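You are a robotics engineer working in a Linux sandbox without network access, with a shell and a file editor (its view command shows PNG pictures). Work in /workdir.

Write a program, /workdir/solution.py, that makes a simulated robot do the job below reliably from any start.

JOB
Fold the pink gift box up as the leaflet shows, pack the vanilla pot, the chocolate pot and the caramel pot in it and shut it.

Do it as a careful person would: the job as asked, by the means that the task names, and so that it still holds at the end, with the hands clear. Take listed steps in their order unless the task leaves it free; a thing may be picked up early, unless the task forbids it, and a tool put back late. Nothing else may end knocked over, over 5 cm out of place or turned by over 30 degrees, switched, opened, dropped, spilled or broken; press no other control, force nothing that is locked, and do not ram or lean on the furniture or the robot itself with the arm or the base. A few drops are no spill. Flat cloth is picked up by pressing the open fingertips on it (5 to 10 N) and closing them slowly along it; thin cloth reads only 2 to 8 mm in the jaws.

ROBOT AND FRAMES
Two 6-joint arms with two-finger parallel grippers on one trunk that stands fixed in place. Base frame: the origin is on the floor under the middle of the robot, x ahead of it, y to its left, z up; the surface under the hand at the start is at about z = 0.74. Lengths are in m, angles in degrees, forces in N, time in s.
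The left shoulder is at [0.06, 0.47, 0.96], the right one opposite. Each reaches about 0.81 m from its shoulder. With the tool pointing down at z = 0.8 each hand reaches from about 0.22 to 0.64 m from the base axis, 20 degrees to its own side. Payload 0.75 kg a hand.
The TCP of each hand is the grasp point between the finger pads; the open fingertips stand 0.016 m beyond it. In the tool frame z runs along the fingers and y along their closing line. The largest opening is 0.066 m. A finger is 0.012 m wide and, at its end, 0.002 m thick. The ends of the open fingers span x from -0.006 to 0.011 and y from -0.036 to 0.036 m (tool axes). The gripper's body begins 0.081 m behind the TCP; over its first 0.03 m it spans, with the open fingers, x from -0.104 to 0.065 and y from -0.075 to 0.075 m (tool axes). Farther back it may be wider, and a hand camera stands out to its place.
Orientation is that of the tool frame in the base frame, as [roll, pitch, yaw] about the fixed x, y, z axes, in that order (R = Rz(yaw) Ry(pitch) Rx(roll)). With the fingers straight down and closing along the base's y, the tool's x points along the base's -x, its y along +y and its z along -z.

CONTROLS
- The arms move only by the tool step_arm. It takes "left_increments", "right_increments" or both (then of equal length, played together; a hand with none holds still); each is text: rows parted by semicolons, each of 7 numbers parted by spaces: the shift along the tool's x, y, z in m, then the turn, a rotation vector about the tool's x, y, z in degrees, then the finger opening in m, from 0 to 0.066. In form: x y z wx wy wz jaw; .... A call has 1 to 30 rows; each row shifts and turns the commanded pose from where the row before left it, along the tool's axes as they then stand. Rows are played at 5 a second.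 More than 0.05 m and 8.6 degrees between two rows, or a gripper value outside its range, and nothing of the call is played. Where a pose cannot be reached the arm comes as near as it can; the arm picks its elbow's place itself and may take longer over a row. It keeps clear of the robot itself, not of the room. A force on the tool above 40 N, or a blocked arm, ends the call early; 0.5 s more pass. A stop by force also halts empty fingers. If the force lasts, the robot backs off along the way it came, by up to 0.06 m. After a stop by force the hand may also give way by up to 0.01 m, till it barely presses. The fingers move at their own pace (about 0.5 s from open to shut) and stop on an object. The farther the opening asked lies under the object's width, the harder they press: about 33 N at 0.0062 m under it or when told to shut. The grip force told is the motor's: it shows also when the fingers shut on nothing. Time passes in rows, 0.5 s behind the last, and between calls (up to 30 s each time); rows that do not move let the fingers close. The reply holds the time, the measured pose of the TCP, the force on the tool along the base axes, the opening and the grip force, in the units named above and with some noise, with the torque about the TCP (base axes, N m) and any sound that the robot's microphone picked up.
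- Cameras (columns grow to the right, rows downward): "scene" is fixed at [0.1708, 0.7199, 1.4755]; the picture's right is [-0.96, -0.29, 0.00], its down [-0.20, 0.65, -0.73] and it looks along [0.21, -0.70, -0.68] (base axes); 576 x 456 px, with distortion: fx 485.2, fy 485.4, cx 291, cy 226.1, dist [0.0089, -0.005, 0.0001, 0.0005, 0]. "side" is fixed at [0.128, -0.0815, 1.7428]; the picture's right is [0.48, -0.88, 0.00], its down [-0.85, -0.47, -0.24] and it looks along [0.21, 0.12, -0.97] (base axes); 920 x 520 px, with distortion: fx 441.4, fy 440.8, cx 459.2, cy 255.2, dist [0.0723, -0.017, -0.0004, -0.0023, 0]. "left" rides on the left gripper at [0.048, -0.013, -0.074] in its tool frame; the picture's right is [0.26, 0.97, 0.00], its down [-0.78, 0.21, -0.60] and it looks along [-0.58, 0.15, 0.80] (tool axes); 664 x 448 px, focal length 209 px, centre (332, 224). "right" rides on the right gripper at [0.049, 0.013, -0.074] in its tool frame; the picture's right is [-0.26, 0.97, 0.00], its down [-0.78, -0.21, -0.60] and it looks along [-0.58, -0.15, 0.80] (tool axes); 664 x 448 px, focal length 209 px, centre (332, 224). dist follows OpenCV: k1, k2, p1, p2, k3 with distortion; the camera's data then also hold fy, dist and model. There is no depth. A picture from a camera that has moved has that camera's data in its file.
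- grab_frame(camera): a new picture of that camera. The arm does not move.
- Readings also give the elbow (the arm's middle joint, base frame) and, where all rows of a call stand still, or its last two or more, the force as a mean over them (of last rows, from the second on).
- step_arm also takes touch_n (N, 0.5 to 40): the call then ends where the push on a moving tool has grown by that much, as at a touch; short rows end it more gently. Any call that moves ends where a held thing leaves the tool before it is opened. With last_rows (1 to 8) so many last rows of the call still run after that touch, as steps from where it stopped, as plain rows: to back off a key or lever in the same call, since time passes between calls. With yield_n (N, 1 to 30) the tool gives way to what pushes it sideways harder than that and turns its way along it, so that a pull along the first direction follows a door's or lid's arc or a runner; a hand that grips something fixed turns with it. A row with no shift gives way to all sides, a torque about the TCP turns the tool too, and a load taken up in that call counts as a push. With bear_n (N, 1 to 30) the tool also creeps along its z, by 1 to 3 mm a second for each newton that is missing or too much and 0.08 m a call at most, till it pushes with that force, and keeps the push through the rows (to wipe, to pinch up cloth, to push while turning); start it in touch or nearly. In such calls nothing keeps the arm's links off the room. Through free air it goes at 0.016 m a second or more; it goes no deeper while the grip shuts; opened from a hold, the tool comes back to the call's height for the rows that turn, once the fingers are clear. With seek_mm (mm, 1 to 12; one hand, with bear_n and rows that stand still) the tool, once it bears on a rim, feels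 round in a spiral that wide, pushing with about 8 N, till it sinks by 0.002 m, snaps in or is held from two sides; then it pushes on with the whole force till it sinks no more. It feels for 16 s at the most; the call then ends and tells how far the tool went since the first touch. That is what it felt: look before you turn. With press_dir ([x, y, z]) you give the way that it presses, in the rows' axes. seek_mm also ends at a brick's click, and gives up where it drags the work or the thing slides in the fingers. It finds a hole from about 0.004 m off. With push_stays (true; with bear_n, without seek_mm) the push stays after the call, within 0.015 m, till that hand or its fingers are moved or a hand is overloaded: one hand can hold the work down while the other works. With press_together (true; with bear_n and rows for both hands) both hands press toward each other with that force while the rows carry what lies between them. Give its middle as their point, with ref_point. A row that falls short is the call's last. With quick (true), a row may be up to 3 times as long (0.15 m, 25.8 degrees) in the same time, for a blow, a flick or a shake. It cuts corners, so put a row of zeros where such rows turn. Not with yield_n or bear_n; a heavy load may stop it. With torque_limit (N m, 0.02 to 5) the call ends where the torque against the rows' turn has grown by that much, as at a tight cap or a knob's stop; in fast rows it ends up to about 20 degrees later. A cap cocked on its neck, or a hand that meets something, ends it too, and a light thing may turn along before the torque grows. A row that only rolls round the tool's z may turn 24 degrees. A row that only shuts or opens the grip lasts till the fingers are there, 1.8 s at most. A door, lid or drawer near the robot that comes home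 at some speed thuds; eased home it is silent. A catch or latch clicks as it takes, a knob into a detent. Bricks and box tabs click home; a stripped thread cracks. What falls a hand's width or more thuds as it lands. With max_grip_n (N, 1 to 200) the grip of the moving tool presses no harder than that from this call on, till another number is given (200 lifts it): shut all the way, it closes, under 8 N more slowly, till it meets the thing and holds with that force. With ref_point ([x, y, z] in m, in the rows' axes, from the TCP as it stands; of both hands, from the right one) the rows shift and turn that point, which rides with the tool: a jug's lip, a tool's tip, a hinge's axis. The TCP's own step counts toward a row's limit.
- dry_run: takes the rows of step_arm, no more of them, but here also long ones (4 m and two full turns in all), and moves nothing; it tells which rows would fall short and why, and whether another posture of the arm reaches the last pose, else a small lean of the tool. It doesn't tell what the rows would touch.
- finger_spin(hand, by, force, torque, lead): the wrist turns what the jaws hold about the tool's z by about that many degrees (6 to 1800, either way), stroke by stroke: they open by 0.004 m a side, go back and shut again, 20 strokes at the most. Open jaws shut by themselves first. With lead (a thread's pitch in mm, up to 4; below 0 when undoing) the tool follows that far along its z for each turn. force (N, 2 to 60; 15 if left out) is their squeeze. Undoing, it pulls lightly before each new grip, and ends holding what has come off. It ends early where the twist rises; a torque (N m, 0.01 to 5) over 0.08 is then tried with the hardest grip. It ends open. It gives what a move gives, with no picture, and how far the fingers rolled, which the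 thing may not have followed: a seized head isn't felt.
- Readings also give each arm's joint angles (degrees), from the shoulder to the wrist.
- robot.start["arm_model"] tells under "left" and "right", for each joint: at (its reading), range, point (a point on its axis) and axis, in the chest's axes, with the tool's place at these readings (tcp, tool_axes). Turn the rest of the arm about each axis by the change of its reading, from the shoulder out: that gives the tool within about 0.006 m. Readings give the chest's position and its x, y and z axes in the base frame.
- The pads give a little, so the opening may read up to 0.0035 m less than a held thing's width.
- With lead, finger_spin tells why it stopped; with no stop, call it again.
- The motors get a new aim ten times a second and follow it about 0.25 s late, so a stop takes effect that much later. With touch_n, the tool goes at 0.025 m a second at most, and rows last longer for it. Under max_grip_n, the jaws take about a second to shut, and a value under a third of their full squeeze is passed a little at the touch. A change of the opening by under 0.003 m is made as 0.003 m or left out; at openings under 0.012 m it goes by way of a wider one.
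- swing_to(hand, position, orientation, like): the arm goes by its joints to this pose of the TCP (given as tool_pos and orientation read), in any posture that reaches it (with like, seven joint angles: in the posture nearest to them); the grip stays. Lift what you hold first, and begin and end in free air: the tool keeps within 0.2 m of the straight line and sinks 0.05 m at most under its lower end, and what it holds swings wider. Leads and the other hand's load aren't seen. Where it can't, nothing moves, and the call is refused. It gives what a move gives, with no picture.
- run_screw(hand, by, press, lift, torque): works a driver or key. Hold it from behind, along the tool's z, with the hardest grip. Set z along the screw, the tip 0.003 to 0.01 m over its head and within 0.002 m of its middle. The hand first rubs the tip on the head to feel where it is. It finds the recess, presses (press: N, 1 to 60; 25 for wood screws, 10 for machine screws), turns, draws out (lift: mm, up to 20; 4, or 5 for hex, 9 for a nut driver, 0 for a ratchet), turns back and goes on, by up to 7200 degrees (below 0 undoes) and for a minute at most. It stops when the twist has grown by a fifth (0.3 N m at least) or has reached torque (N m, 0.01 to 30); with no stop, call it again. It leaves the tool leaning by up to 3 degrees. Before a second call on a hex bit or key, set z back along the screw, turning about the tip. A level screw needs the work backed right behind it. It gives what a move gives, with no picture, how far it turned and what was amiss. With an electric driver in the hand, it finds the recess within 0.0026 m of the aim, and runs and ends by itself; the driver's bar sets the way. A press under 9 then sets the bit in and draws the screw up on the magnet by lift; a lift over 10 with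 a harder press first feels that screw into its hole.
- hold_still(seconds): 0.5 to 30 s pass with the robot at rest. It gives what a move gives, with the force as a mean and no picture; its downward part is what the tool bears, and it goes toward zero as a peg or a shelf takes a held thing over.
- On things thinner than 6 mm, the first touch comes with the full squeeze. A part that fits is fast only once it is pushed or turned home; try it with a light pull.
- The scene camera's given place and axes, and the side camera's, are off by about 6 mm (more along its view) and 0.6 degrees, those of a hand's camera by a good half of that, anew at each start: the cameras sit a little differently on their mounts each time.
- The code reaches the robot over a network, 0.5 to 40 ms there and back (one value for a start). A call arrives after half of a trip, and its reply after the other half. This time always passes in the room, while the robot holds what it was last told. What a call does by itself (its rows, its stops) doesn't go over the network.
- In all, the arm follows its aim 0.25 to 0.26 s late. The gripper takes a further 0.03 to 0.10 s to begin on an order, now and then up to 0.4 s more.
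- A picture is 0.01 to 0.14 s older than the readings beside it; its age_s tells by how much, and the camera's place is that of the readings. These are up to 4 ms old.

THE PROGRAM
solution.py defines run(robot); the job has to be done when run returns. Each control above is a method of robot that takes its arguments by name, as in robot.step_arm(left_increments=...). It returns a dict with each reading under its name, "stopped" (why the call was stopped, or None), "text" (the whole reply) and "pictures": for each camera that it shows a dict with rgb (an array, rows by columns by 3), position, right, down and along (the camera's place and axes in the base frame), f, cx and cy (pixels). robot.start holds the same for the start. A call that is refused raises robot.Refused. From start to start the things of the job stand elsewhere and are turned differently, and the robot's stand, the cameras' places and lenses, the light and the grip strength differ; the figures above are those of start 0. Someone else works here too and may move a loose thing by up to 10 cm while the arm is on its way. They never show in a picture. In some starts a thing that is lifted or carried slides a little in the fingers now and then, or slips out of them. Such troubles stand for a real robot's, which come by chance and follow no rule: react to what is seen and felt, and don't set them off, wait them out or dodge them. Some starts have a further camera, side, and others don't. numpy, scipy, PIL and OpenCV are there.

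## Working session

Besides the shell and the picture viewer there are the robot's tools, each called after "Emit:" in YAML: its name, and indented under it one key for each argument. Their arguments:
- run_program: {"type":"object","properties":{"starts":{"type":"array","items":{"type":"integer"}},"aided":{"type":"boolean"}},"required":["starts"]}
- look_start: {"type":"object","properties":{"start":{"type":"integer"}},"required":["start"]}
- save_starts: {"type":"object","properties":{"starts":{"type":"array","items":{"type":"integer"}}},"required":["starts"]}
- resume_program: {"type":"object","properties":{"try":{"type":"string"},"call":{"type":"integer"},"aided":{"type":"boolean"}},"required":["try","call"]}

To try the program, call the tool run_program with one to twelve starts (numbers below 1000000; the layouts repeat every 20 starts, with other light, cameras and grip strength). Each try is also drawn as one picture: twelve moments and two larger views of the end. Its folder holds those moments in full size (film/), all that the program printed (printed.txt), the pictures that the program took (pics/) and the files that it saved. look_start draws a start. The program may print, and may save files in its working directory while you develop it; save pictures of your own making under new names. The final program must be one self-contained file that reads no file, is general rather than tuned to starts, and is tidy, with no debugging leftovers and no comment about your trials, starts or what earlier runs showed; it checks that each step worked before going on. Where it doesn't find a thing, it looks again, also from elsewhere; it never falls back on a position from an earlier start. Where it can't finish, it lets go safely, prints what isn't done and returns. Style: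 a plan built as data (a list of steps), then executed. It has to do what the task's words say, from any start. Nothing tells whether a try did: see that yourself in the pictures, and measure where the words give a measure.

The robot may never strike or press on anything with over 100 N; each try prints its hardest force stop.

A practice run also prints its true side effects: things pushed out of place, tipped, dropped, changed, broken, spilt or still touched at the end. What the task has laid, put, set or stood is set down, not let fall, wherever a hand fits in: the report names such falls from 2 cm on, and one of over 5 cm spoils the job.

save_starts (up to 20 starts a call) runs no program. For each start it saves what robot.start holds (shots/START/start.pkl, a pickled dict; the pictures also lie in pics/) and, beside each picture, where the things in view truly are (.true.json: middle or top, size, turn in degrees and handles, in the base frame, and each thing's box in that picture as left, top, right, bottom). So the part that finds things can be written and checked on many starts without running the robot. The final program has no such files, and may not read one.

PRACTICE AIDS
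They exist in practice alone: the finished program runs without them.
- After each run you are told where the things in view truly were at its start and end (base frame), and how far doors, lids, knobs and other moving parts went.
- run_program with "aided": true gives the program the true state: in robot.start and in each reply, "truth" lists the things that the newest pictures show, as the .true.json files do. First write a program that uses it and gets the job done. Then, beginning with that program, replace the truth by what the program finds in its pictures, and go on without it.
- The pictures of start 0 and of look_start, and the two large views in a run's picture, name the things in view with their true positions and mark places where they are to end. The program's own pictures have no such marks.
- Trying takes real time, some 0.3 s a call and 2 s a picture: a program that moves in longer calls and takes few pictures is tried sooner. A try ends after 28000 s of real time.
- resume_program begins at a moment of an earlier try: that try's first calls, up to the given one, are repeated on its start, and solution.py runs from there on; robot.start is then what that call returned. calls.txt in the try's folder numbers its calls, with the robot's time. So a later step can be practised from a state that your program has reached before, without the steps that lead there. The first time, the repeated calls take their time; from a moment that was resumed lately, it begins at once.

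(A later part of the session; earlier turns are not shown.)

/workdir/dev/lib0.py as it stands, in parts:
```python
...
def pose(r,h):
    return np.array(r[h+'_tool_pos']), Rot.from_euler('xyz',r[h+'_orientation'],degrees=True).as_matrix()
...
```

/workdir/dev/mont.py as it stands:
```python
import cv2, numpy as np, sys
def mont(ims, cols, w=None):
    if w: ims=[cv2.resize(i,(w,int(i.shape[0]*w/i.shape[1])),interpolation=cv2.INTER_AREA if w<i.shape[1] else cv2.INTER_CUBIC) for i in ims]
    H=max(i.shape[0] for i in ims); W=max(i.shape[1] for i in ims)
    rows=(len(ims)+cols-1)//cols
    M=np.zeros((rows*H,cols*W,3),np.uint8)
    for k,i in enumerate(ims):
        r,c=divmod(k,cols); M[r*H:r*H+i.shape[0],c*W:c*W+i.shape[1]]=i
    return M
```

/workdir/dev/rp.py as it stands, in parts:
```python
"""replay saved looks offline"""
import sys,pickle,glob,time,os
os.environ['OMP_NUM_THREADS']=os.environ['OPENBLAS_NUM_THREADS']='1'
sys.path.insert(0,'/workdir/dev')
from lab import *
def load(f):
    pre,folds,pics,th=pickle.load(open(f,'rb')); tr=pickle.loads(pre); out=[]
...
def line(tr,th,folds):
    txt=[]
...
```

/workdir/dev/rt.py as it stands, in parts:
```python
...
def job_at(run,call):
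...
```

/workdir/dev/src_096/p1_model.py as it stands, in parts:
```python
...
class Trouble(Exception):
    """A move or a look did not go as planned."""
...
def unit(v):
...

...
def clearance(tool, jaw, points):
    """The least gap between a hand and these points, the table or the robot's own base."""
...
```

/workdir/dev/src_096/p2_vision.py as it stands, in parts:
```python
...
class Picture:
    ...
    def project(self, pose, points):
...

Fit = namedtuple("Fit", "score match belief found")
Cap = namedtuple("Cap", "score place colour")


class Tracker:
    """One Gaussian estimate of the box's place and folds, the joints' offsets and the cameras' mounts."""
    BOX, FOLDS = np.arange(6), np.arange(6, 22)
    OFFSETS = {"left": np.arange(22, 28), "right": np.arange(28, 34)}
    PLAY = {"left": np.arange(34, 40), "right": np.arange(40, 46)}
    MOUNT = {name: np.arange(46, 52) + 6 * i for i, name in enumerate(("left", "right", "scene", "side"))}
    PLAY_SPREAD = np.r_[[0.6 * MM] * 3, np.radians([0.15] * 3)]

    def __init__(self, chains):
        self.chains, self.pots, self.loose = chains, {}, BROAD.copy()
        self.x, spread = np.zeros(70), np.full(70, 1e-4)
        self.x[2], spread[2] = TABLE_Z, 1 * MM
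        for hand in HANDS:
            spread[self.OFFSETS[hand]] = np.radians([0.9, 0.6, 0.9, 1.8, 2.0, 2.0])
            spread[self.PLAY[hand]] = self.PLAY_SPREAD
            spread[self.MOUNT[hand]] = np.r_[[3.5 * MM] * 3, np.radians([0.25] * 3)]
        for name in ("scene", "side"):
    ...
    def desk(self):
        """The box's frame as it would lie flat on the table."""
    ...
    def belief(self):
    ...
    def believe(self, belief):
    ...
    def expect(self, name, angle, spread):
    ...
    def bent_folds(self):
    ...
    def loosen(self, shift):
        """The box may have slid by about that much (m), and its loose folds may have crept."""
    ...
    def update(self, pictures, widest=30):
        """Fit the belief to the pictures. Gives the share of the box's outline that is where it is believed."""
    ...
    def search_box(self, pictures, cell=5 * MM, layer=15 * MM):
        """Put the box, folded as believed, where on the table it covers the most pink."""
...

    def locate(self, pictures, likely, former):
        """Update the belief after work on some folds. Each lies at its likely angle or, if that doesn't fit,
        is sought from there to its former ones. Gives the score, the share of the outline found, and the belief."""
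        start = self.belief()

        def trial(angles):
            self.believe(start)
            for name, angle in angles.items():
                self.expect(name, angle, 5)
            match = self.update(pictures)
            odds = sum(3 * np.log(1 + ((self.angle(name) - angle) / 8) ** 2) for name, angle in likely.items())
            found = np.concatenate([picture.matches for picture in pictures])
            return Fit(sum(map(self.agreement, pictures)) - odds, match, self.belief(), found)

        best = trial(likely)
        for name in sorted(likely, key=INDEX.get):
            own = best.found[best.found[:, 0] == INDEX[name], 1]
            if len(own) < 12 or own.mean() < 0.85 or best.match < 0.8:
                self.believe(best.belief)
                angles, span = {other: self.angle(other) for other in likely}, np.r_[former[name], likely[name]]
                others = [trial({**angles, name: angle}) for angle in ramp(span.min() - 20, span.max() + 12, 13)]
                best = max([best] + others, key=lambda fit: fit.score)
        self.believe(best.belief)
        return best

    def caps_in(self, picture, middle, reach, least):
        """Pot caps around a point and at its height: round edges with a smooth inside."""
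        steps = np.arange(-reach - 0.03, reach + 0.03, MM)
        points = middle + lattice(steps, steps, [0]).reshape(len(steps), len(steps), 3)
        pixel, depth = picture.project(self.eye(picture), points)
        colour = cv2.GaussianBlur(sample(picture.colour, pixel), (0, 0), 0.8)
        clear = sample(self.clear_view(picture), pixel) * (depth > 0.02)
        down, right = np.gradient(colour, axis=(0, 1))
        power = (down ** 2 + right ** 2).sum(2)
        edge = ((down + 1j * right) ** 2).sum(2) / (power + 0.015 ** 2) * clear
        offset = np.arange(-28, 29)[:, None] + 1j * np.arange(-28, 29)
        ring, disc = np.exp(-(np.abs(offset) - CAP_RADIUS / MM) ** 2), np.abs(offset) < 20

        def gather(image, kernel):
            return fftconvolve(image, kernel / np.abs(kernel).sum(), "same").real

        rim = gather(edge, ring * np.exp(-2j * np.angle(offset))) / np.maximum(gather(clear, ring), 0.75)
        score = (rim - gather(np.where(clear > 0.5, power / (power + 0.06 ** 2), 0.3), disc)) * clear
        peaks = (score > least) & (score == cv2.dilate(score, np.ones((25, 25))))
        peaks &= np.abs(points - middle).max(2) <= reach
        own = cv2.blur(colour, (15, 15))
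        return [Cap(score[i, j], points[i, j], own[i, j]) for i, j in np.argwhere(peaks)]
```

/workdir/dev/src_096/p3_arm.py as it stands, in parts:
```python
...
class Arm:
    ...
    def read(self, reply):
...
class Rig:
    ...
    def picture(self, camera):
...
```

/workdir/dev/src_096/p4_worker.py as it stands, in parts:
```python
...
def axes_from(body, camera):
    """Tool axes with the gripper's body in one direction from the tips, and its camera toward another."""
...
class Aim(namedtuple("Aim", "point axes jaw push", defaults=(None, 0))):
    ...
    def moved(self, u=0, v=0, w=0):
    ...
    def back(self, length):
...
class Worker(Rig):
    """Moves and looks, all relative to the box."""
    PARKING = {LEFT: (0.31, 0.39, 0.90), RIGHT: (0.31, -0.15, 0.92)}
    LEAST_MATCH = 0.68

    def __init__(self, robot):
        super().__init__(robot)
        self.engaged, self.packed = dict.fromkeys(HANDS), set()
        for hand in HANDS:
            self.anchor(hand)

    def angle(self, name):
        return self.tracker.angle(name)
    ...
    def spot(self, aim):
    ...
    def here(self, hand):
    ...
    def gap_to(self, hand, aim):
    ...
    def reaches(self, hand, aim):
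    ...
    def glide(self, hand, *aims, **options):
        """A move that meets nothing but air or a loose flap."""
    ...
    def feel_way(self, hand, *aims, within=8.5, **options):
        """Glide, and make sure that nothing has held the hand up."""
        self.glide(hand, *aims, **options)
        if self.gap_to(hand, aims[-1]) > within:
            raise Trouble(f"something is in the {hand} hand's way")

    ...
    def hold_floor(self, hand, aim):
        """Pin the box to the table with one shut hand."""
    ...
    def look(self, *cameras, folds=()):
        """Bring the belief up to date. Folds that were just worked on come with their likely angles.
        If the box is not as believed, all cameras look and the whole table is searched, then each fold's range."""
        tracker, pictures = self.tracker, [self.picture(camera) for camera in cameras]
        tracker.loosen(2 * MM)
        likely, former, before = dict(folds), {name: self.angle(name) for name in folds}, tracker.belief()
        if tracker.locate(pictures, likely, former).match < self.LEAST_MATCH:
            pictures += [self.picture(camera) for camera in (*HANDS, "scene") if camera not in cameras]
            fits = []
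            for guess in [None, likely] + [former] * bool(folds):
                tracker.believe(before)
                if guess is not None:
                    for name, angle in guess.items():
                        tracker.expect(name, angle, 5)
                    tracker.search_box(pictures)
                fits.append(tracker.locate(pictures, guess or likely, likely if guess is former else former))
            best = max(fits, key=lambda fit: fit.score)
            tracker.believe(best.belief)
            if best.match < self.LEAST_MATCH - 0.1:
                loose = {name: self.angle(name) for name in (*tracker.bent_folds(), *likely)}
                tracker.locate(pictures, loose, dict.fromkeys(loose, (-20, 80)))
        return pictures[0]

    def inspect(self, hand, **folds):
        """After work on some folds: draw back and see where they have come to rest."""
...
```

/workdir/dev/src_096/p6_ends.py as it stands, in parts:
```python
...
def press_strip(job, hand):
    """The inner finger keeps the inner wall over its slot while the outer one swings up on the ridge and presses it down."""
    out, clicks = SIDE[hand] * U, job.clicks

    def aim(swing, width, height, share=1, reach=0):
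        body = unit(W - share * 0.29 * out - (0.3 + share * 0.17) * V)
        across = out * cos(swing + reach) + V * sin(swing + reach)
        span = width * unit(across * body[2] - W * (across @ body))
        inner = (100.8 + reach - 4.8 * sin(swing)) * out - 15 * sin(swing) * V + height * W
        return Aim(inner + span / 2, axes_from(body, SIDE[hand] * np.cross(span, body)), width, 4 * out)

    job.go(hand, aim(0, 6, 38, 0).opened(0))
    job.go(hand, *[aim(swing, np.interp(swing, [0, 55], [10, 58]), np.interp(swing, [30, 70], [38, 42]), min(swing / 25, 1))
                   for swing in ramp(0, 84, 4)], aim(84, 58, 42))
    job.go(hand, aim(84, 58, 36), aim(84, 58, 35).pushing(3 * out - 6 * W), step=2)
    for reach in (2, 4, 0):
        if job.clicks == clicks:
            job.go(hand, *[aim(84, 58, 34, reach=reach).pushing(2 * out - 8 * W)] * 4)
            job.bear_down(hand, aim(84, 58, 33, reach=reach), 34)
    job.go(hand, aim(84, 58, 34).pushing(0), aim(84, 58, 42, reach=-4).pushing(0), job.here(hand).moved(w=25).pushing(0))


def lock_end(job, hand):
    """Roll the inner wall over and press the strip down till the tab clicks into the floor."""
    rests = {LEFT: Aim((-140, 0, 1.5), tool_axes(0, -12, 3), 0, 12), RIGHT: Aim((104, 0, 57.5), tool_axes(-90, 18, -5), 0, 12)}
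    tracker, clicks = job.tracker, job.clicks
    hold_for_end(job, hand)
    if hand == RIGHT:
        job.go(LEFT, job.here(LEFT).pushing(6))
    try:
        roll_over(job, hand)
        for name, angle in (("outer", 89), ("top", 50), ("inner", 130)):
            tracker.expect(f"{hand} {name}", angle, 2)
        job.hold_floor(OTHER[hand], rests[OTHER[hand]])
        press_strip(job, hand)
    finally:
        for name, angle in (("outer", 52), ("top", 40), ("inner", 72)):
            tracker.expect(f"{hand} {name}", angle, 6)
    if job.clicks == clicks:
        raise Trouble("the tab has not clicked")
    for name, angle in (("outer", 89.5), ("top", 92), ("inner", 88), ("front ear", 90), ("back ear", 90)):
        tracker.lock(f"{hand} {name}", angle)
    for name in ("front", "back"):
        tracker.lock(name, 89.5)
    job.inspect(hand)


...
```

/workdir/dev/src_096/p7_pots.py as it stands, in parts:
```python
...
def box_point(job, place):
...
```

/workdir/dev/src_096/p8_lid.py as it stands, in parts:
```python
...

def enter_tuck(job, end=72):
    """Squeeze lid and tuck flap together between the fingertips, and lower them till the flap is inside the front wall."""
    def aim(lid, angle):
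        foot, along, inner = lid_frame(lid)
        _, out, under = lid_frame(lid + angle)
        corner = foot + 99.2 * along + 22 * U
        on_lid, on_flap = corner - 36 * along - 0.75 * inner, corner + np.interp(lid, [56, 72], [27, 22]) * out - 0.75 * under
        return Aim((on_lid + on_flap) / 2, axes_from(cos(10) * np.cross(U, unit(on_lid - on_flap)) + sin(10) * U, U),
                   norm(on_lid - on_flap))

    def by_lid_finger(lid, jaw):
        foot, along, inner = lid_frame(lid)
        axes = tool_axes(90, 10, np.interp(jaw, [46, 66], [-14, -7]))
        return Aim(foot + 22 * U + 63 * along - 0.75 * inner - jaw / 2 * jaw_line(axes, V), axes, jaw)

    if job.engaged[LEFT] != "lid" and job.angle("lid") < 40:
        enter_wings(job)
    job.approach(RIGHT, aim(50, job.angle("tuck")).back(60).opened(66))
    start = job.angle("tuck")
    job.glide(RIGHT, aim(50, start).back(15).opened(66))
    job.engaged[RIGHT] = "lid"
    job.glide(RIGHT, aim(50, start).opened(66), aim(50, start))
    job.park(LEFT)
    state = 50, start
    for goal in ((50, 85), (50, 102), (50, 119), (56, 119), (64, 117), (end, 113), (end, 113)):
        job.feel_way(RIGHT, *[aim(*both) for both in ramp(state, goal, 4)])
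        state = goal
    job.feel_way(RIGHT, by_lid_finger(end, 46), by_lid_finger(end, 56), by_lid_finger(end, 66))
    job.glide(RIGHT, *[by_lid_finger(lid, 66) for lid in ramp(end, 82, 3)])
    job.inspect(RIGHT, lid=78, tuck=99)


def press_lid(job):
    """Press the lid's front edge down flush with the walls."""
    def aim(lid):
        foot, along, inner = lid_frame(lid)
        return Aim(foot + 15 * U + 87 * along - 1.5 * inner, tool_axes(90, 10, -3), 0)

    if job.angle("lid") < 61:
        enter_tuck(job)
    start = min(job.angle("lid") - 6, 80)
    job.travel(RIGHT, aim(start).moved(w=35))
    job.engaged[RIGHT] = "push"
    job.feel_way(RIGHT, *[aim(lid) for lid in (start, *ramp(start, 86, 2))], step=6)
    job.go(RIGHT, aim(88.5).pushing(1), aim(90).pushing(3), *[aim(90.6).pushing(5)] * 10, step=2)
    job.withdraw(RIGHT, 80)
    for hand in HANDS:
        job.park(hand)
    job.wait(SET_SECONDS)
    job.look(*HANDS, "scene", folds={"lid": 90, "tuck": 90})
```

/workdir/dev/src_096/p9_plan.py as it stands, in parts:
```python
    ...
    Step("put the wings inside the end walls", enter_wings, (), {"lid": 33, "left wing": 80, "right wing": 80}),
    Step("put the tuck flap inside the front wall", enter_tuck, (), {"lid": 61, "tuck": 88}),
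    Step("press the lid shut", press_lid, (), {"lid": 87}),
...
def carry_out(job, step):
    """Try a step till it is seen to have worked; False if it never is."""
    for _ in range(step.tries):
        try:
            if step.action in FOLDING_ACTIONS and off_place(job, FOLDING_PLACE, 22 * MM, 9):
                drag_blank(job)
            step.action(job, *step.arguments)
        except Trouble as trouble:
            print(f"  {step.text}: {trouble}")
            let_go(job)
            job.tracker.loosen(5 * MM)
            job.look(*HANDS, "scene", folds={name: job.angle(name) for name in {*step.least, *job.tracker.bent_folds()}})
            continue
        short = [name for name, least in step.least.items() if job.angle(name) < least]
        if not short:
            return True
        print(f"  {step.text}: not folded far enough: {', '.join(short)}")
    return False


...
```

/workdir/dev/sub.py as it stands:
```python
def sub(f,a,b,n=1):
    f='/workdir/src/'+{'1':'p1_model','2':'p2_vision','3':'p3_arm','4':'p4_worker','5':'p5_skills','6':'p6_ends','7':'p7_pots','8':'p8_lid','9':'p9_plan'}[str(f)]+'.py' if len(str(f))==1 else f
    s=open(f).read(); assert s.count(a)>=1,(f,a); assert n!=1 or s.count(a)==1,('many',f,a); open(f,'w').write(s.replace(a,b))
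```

```bash
cd /workdir && python3 --version && cat > dev/ed1.py <<'EOF'
from sub import sub
sub(2,'''Fit = namedtuple("Fit", "score match belief found")
Cap = namedtuple("Cap", "score place colour")
''','''class Fit(namedtuple("Fit", "score match belief found")):
    """A belief fitted to pictures, with the share of the outline that they show, and each border point's panel and fate."""

    def shows(self, name):
        """The share of the borders that this fold carries which are found; nan if few are in view."""
        own = self.found[CARRIES[INDEX[name], self.found[:, 0]], 1]
        return own.mean() if len(own) >= 20 else np.nan


Cap = namedtuple("Cap", "score place colour")
''')
sub(2,'''    def locate(self, pictures, likely, former):
        """Update the belief after work on some folds. Each lies at its likely angle or, if that doesn't fit,
        is sought from there to its former ones. Gives the score, the share of the outline found, and the belief."""''','''    def locate(self, pictures, likely, former):
        """Update the belief after work on some folds. Each lies at its likely angle or, if that doesn't fit,
        is sought from there to its former ones."""''')
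sub(2,'''        self.believe(best.belief)
        return best

''','''        self.believe(best.belief)
        return best

    def strays(self, fit):
        return [p.name for p, loose in zip(PANELS[1:], self.loose) if loose and fit.shows(p.name) < 0.2]

    def relocate(self, pictures, likely, former):
        """Like locate, for a box that is not as believed: search the whole table, then each stray fold's whole range.
        What is found that way counts only if it fits well."""
        before = self.belief()
        best = self.locate(pictures, likely, former)
        for guess, other in [(likely, former), (former, likely)][:(best.match < self.LEAST_MATCH) * (1 + bool(likely))]:
            self.believe(before)
            for name, angle in guess.items():
                self.expect(name, angle, 5)
            self.search_box(pictures)
            fit = self.locate(pictures, guess, other)
            if fit.score > best.score and fit.shows("floor") > 0.5 and fit.found[:, 1].sum() > 60:
                best = fit
        for name in self.strays(best):
            if best.shows(name) < 0.2:
                self.believe(best.belief)
                fit = self.locate(pictures, {name: self.angle(name)}, {name: (-75 if name == "lid" else 0, 95)})
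                if fit.score > best.score and fit.shows(name) > 0.55:
                    best = fit
        self.believe(best.belief)
        return best

''')
sub(2,'''    PLAY_SPREAD = np.r_[[0.6 * MM] * 3, np.radians([0.15] * 3)]
''','''    PLAY_SPREAD = np.r_[[0.6 * MM] * 3, np.radians([0.15] * 3)]
    LEAST_MATCH = 0.68
''')
sub(4,'''    LEAST_MATCH = 0.68
''','')
s=open('/workdir/src/p4_worker.py').read()
a=s.index('        If the box is not as believed, all cameras look'); b=s.index('        return pictures[0]')
s=s[:a]+'''        If the box is not as believed, all cameras look for it. Gives the first camera's picture."""
        tracker, pictures = self.tracker, [self.picture(camera) for camera in cameras]
        tracker.loosen(2 * MM)
        likely, former, before = dict(folds), {name: self.angle(name) for name in folds}, tracker.belief()
        fit = tracker.locate(pictures, likely, former)
        if fit.match < tracker.LEAST_MATCH or tracker.strays(fit):
            pictures += [self.picture(camera) for camera in (*HANDS, "scene") if camera not in cameras]
            tracker.believe(before)
            if tracker.relocate(pictures, likely, former).match < 0.35:
                tracker.believe(before)
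                raise Trouble("the box is not in sight")
'''+s[b:]
open('/workdir/src/p4_worker.py','w').write(s)
sub(4,'''        self.glide(hand, *aims, **options)
        if self.gap_to(hand, aims[-1]) > within:
''','''        way = unit(aims[-1].point - self.here(hand).point)
        self.glide(hand, *aims, **options)
        if (aims[-1].point - self.here(hand).point) @ way > within:
''')
# strip
sub(6,'''    out, clicks = SIDE[hand] * U, job.clicks
''','''    out, clicks, held = SIDE[hand] * U, job.clicks, job.here(hand).point
''')
sub(6,'''        inner = (100.8 + reach - 4.8 * sin(swing)) * out - 15 * sin(swing) * V + height * W
''','''        inner = held[0] * U + (reach - 3 - 4.8 * sin(swing)) * out + np.interp(sin(swing), [0, 1], [held[1], -17]) * V + height * W
''')
sub(6,'''        job.hold_floor(OTHER[hand], rests[OTHER[hand]])
''','''        job.hold_floor(OTHER[hand], rests[OTHER[hand]])
        job.look(*HANDS)
''')
# tuck
sub(8,'''def enter_tuck(job, end=72):''','''def tucked_in(job):
    """Inside the front wall the tuck flap hangs about straight down; outside it springs out."""
    return job.angle("lid") > 62 and job.angle("lid") + job.angle("tuck") > 162


def enter_tuck(job, end=72):''')
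sub(8,'''    if job.engaged[LEFT] != "lid" and job.angle("lid") < 40:
''','''    if tucked_in(job):
        return
    if job.engaged[LEFT] != "lid" and job.angle("lid") < 40:
''')
sub(8,'''by_lid_finger(end, 56), by_lid_finger(end, 66))''','''by_lid_finger(end, 56), by_lid_finger(end, 66), within=15)''')
sub(8,'''    job.inspect(RIGHT, lid=78, tuck=99)
''','''    job.inspect(RIGHT, lid=78, tuck=99)
    if not tucked_in(job):
        raise Trouble("the tuck flap is not inside the front wall")
''')
sub(8,'''    if job.angle("lid") < 61:
        enter_tuck(job)
''','''    enter_tuck(job)
''')
sub(9,'''enter_tuck, (), {"lid": 61, "tuck": 88}),''','''enter_tuck),''')
sub(9,'''            job.look(*HANDS, "scene", folds={name: job.angle(name) for name in {*step.least, *job.tracker.bent_folds()}})
''','''            with suppress(Trouble):
                job.look(*HANDS, "scene", folds={name: job.angle(name) for name in {*step.least, *job.tracker.bent_folds()}})
''')
EOF
cd dev && python3 ed1.py && cat > t4.py <<'EOF'
"""replay hard looks through relocate"""
from rp import *
from multiprocessing import Pool
def one(k):
    s,n=k.split('_'); tr,folds,pics,th=load(f'/workdir/runs/096_start{s}/look_{n}.pkl'); folds=dict(folds or {}); t=time.time()
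    tr.loosen(2*MM); fit=tr.relocate(pics,folds,{n:tr.angle(n) for n in folds})
    return k,len(pics),'m%.2f'%fit.match,'%.0fs'%(time.time()-t),line(tr,th,folds),'| L %.0f T %.0f'%(tr.angle('lid'),tr.angle('tuck')),tr.strays(fit)
if __name__=='__main__':
    ks=sys.argv[1:] or '23_171 27_196 29_159 30_195 33_173 25_402 28_499 30_429 32_410 24_164 29_299 29_338 29_342 29_359 29_385 29_389 29_397 29_407 29_412 29_425 29_446 29_456 29_460 30_450 32_433 33_461 33_465 26_440'.split()
    with Pool() as p:
        for r in p.imap(one,ks): print(*r)
EOF
python3 t4.py
```

```text
Python 3.13.15
23_171 3 m0.85 35s err 1,3,0.6 F 72(73) lfe 98(97) | L -41 T -1 []
27_196 3 m0.97 28s err 5,-1,0.1 F 75(75) lfe 88(95) | L -37 T -1 []
29_159 3 m0.89 31s err 1,-2,-0.5 F 72(71) lfe 100(100) | L -41 T -1 []
30_195 3 m0.90 30s err -3,-1,-0.1 F 70(70) lfe 100(100) | L -38 T -2 []
33_173 3 m0.98 31s err 1,1,-0.5 F 71(71) lfe 98(98) rbe 0(-6) | L -39 T -1 []
25_402 2 m0.99 10s err 2,-3,-1.3 L 44(42) lw 88(88) rw 90(88) | L 44 T 62 []
28_499 2 m0.98 9s err 3,-1,-0.7 L 47(45) lw 88(88) rw 90(88) | L 47 T 60 []
30_429 2 m0.94 9s err -3,-1,-0.6 L 46(44) T 61(65) lw 87(88) rw 90(88) | L 46 T 61 []
32_410 2 m0.98 8s err 1,-1,-0.4 L 38(37) lw 88(87) rw 89(87) | L 38 T 62 []
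24_164 1 m0.78 0s err -3,4,0.2 | L -39 T -1 []
29_299 3 m0.93 25s err 0,0,-0.2 lfe 93(93) li 22(23) rfe 94(89) rbe 87(86) ro 49(52) rt 41!!(31) ri 64!!(75) lw 14(?) F 86(?) lbe 90(?) L -72(?) B 78(?) | L -72 T -1 []
29_338 3 m0.53 10s err 1,-1,-0.4 | L -37 T -1 ['tuck']
29_342 3 m0.90 10s err 1,-1,-0.6 | L -72 T 1 []
29_359 2 m0.93 7s err 1,-0,-0.0 lo 43(43) li 25(25) | L -70 T -0 []
29_385 3 m0.88 12s err 0,-1,-0.6 | L -69 T -1 []
29_389 3 m0.91 10s err 1,-2,-0.7 | L -70 T 3 []
29_397 3 m0.94 10s err 1,-1,0.0 | L -70 T 1 []
29_407 2 m0.98 7s err 1,-2,-0.2 | L -68 T -0 []
29_412 3 m0.98 12s err 0,-2,-0.2 | L -68 T -0 []
29_425 3 m0.70 17s err 1,-2,-0.1 L 17!!(-68) | L 17 T -0 ['lid', 'left wing']
29_446 3 m0.93 13s err 1,-1,0.0 | L -68 T -0 []
29_456 3 m0.09 18s err 22,-12,-76.9 L 7!!(-60) | L 7 T -0 ['lid', 'left wing']
29_460 3 m0.89 10s err 1,-2,0.0 lw 83!!(13) | L 6 T -1 []
30_450 3 m0.83 8s err -3,-1,-0.2 L 67(65) T 75!!(105) lw 89(88) rw 92(88) | L 67 T 75 []
32_433 3 m0.77 7s err 1,-0,-0.4 T 53!!(103) rw 102!!(88) | L 72 T 53 ['tuck']
33_461 3 m0.80 15s err 1,1,-0.4 L 71(68) T 52!!(104) lw 91(88) rw 89(88) | L 71 T 52 ['tuck']
33_465 3 m0.70 7s err 0,0,-0.6 T 52!!(104) | L 69 T 52 ['tuck']
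26_440 3 m0.88 8s err -5,3,0.5 L 74(71) T 88!!(103) lt 92(87) lw 91(88) rw 103!!(88) | L 74 T 88 []
```

```bash
cd /workdir && cat > dev/ed2.py <<'EOF'
from sub import sub
sub(8,'''    job.feel_way(RIGHT, by_lid_finger(end, 46), by_lid_finger(end, 56), by_lid_finger(end, 66), within=15)
''','''    job.glide(RIGHT, by_lid_finger(end, 46), by_lid_finger(end, 56), by_lid_finger(end, 66))
''')
sub(4,'''    def feel_way(self, hand, *aims, within=8.5, **options):''','''    def feel_way(self, hand, *aims, **options):''')
sub(4,'''@ way > within:''','''@ way > 8.5:''')
sub(8,'''    job.look(*HANDS, "scene", folds={"lid": 90, "tuck": 90})
''','''    job.look(*HANDS, "scene", folds={"lid": 90, "tuck": 90})
    if not tucked_in(job):
        raise Trouble("the lid has not stayed in")
''')
EOF
cd dev && python3 ed2.py && cat > t5.py <<'EOF'
from rp import *
from mont import mont
ims=[]
for s,n,cam,name in [(22,354,0,'caramel'),(22,339,0,'caramel'),(22,372,1,'chocolate'),(22,372,1,'vanilla'),(29,257,0,'vanilla'),(22,339,0,'chocolate')]:
    tr,folds,pics,th=load(f'/workdir/runs/096_start{s}/look_{n}.pkl'); p=pics[cam]; tr.loosen(2*MM); tr.update(pics)
    c=np.array(th[name+' pot']['centre']) if name+' pot' in th else tr.pots[name]-.0215*W
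    px,d=p.project(tr.eye(p),c); R=int(0.04*209/d*1.5); im=cv2.getRectSubPix(p.rgb[...,::-1].copy(),(2*R,2*R),tuple(map(float,px)))
    ims.append(cv2.rotate(cv2.resize(im,(600,600),interpolation=cv2.INTER_CUBIC),cv2.ROTATE_180))
cv2.imwrite('t.png',mont(ims,3,600))
EOF
python3 t5.py
```

```text
(no output)
```

View /workdir/dev/t.png

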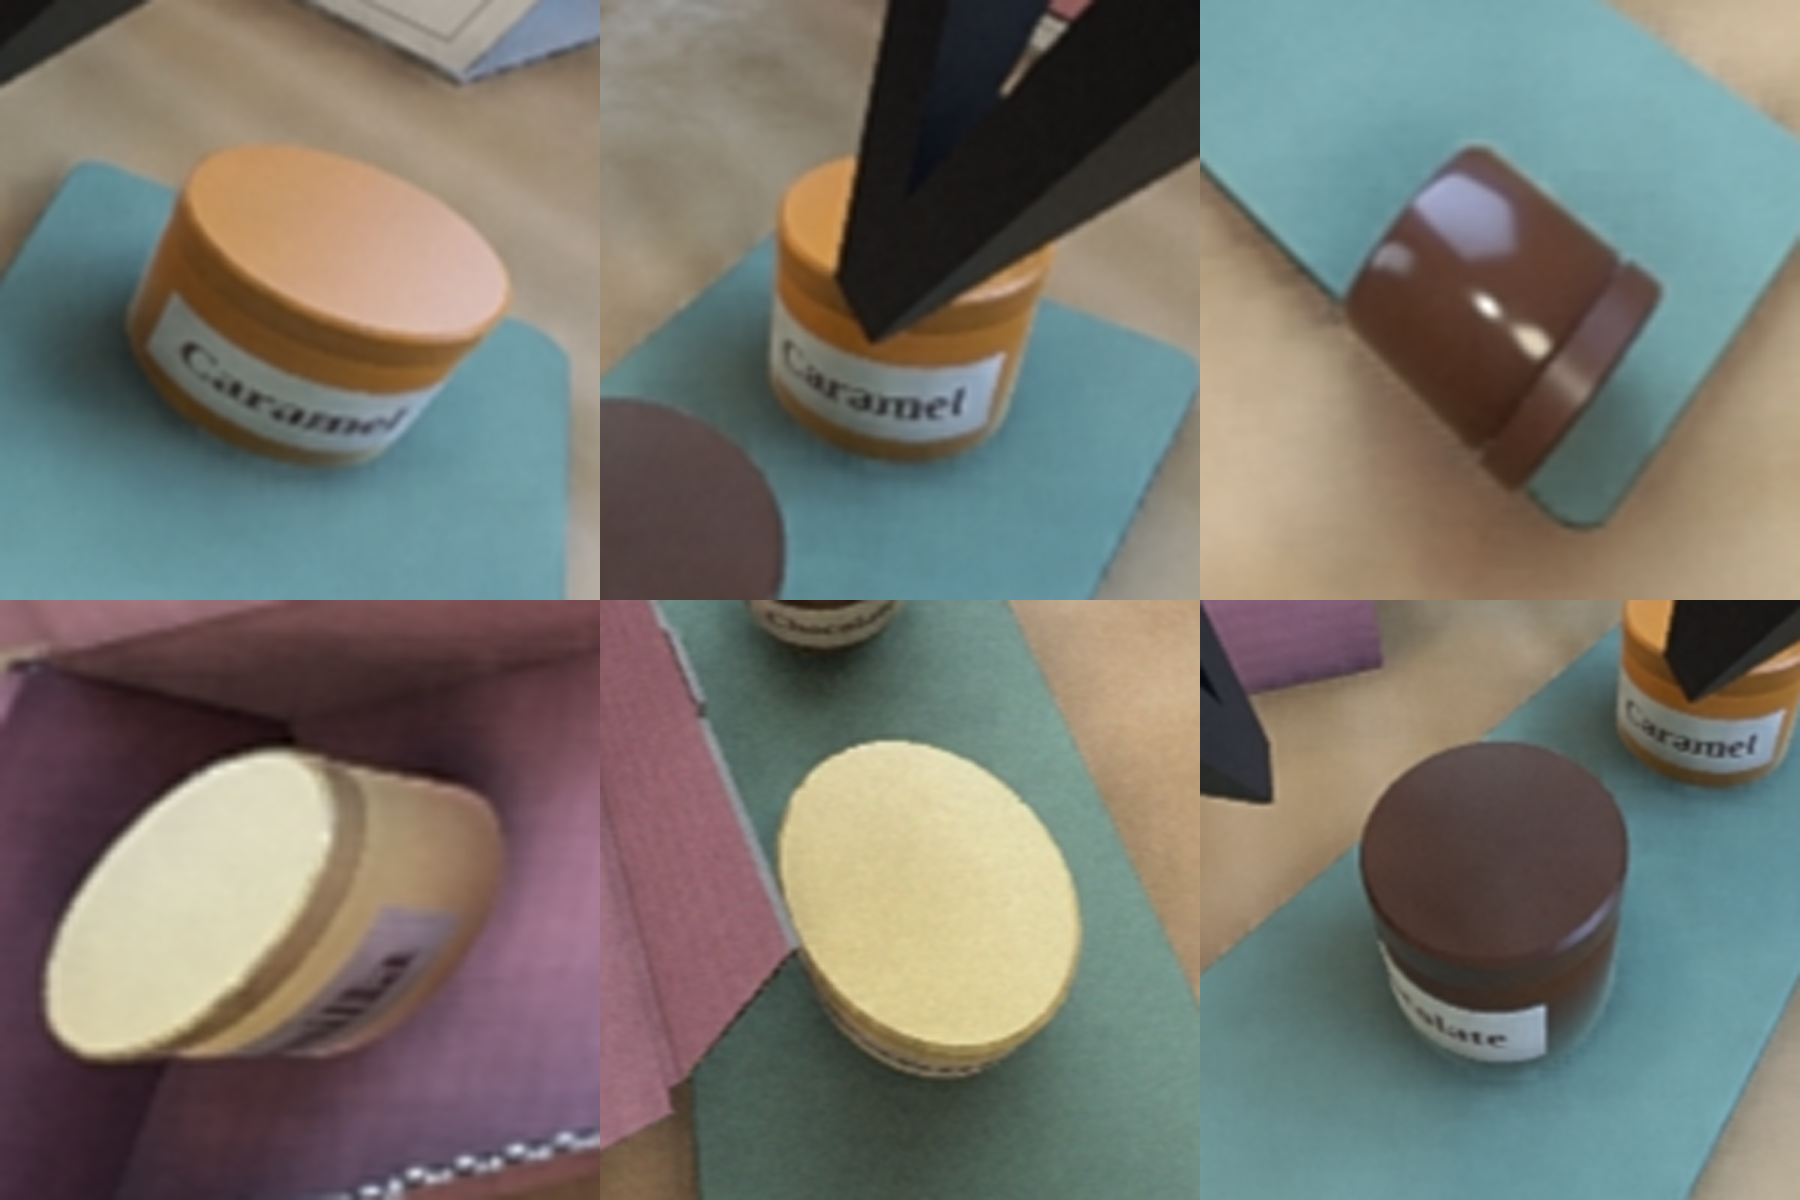

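```bash
cd /workdir/dev && cat > t1.py <<'EOF'
from rt import *
job,k=job_at('096_start22',335)
print({h:np.degrees(job.chains[h].limits).round().T for h in [RIGHT]}, job.chains[RIGHT].points[0])
def ok(p,az,beta,cam):
    a=inv(job.tracker.desk())[:3,:3]@np.array([cos(az),sin(az),0]); body=cos(beta)*W+sin(beta)*a
    ax=axes_from(body,cam*a); aim=Aim(box_point(job,p)+14*ax[:,2],ax)
    return all(job.reaches(RIGHT,x) for x in (aim,aim.back(45),aim.moved(w=60))) and clearance(job.spot(aim).pose@inv(TIP),.066,np.array([[5,5,5.]]))>.003
for beta in (45,40,0):
  print('beta',beta,' az 0..330; L camera low, H camera high, B both')
  for y in (-0.32,-0.2,-0.08,0.06):
    print(y,*[ '%.2f:'%x+''.join('.LHB'[ok(np.array([x,y,.77]),az,beta,1)+2*ok(np.array([x,y,.77]),az,beta,-1)] for az in range(0,360,30)) for x in (.24,.3,.38,.46,.54)])
EOF
python3 t1.py; grep -h -o -E "(van|cho|car) [0-9-]+,[0-9-]+,[0-9]+ t([2-9][0-9]|1[0-9][0-9])" ../runs/*/out.txt | sort | uniq -c | head -20
```

```text
{'right': array([[-175., -104.,    2., -175., -105., -175.],
       [ 175.,   70.,  178.,  175.,  126.,  175.]])} [ 0.1 -0.5  0.9]
beta 45  az 0..330; L camera low, H camera high, B both
-0.32 0.24:BHH.......BB 0.30:BHBBB...HBBB 0.38:BHBBBBBHBBBB 0.46:..BBBBBBBBBB 0.54:...BBBBBBBB.
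-0.2 0.24:BBH.......BB 0.30:BBHBB...HBBB 0.38:B.LBBBBBBBBB 0.46:....BBBBBBBB 0.54:....BBB.BBB.
-0.08 0.24:BB........BB 0.30:B...B....BBB 0.38:....LBBBBBBB 0.46:.....BBBBBB. 0.54:......BBBB..
0.06 0.24:..........BB 0.30:........LBB. 0.38:......BB.BB. 0.46:.......BBB.. 0.54:.......HB...
beta 40  az 0..330; L camera low, H camera high, B both
-0.32 0.24:BHH.......BB 0.30:BHBBB...HBBB 0.38:BHBBBBBHBBBB 0.46:BHBBBBBBBBBB 0.54:...BBBBBBBB.
-0.2 0.24:BBH.......BB 0.30:BBHBB...BBBB 0.38:BHBBBBBBBBBB 0.46:...BBBB.BBBB 0.54:....BBB.BBB.
-0.08 0.24:BBH.......BB 0.30:B...B....BBB 0.38:....BBBBBBBB 0.46:.....BBBBBB. 0.54:......BBBB..
0.06 0.24:..........BB 0.30:........LBBL 0.38:......BBLBB. 0.46:.......BBB.. 0.54:............
beta 0  az 0..330; L camera low, H camera high, B both
-0.32 0.24:H.....L..... 0.30:BHBBBBBLBBBB 0.38:BHBBBBBLBBBB 0.46:BBBBBBBBBBBB 0.54:BBBBBBBBBBBB
-0.2 0.24:H.....L..... 0.30:BBBBBBBBBBBB 0.38:BBBBBBBBBBBB 0.46:BHBBBBBLBBBB 0.54:BHBBBBBLBBBB
-0.08 0.24:H.....L..... 0.30:BBHBBBBBLBBB 0.38:BBBBBBBBBBBB 0.46:BBBBBBBBBBBB 0.54:............
0.06 0.24:H.....L..... 0.30:BBHBBBBBLBBB 0.38:............ 0.46:............ 0.54:............
      1 cho 292,-189,774 t89
      1 cho 344,87,772 t33
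      1 cho 345,82,780 t41
      1 cho 346,84,772 t41
      1 cho 346,85,772 t37
      1 cho 349,85,772 t38
      1 cho 349,88,772 t31
      1 cho 350,84,772 t40
      1 cho 353,84,772 t39
      1 van 400,129,773 t41
```

```bash
cd /workdir && ls src dev | head -100 && wc -l src/*.py
```

```text
dev:
__pycache__
an1.py
an2.py
an3.py
an4.py
an5.py
box0.py
build.py
built.py
built_095.py
c1_model.py
c2_vision.py
c3_arm.py
cam.py
caprect.pkl
capres.pkl
caps1.py
caps2.py
caps3.py
caps4.py
caps5.py
caps5.txt
capset.pkl
dbg.py
ed1.py
ed2.py
fing.py
fk.py
flat.png
kin.py
lab.py
last.sh
lib0.py
lib1.py
m_scene.png
mkcaps.py
mont.py
off.py
ov.py
r1.py
r2.py
r3.py
r4.py
r5.py
reach1.py
rp.py
rt.py
s2.py
s3.py
show.py
sk.py
sm.sh
src_096
st.sh
stub.py
sub.py
t.png
t1.py
t2.png
t2.py
t3.py
t4.py
t5.py
test1.py
v1.py

src:
__pycache__
p1_model.py
p2_vision.py
p3_arm.py
p4_worker.py
p5_skills.py
p6_ends.py
p7_pots.py
p8_lid.py
p9_plan.py
  279 src/p1_model.py
  422 src/p2_vision.py
  192 src/p3_arm.py
  239 src/p4_worker.py
  241 src/p5_skills.py
  158 src/p6_ends.py
  167 src/p7_pots.py
  160 src/p8_lid.py
   76 src/p9_plan.py
 1934 total
```

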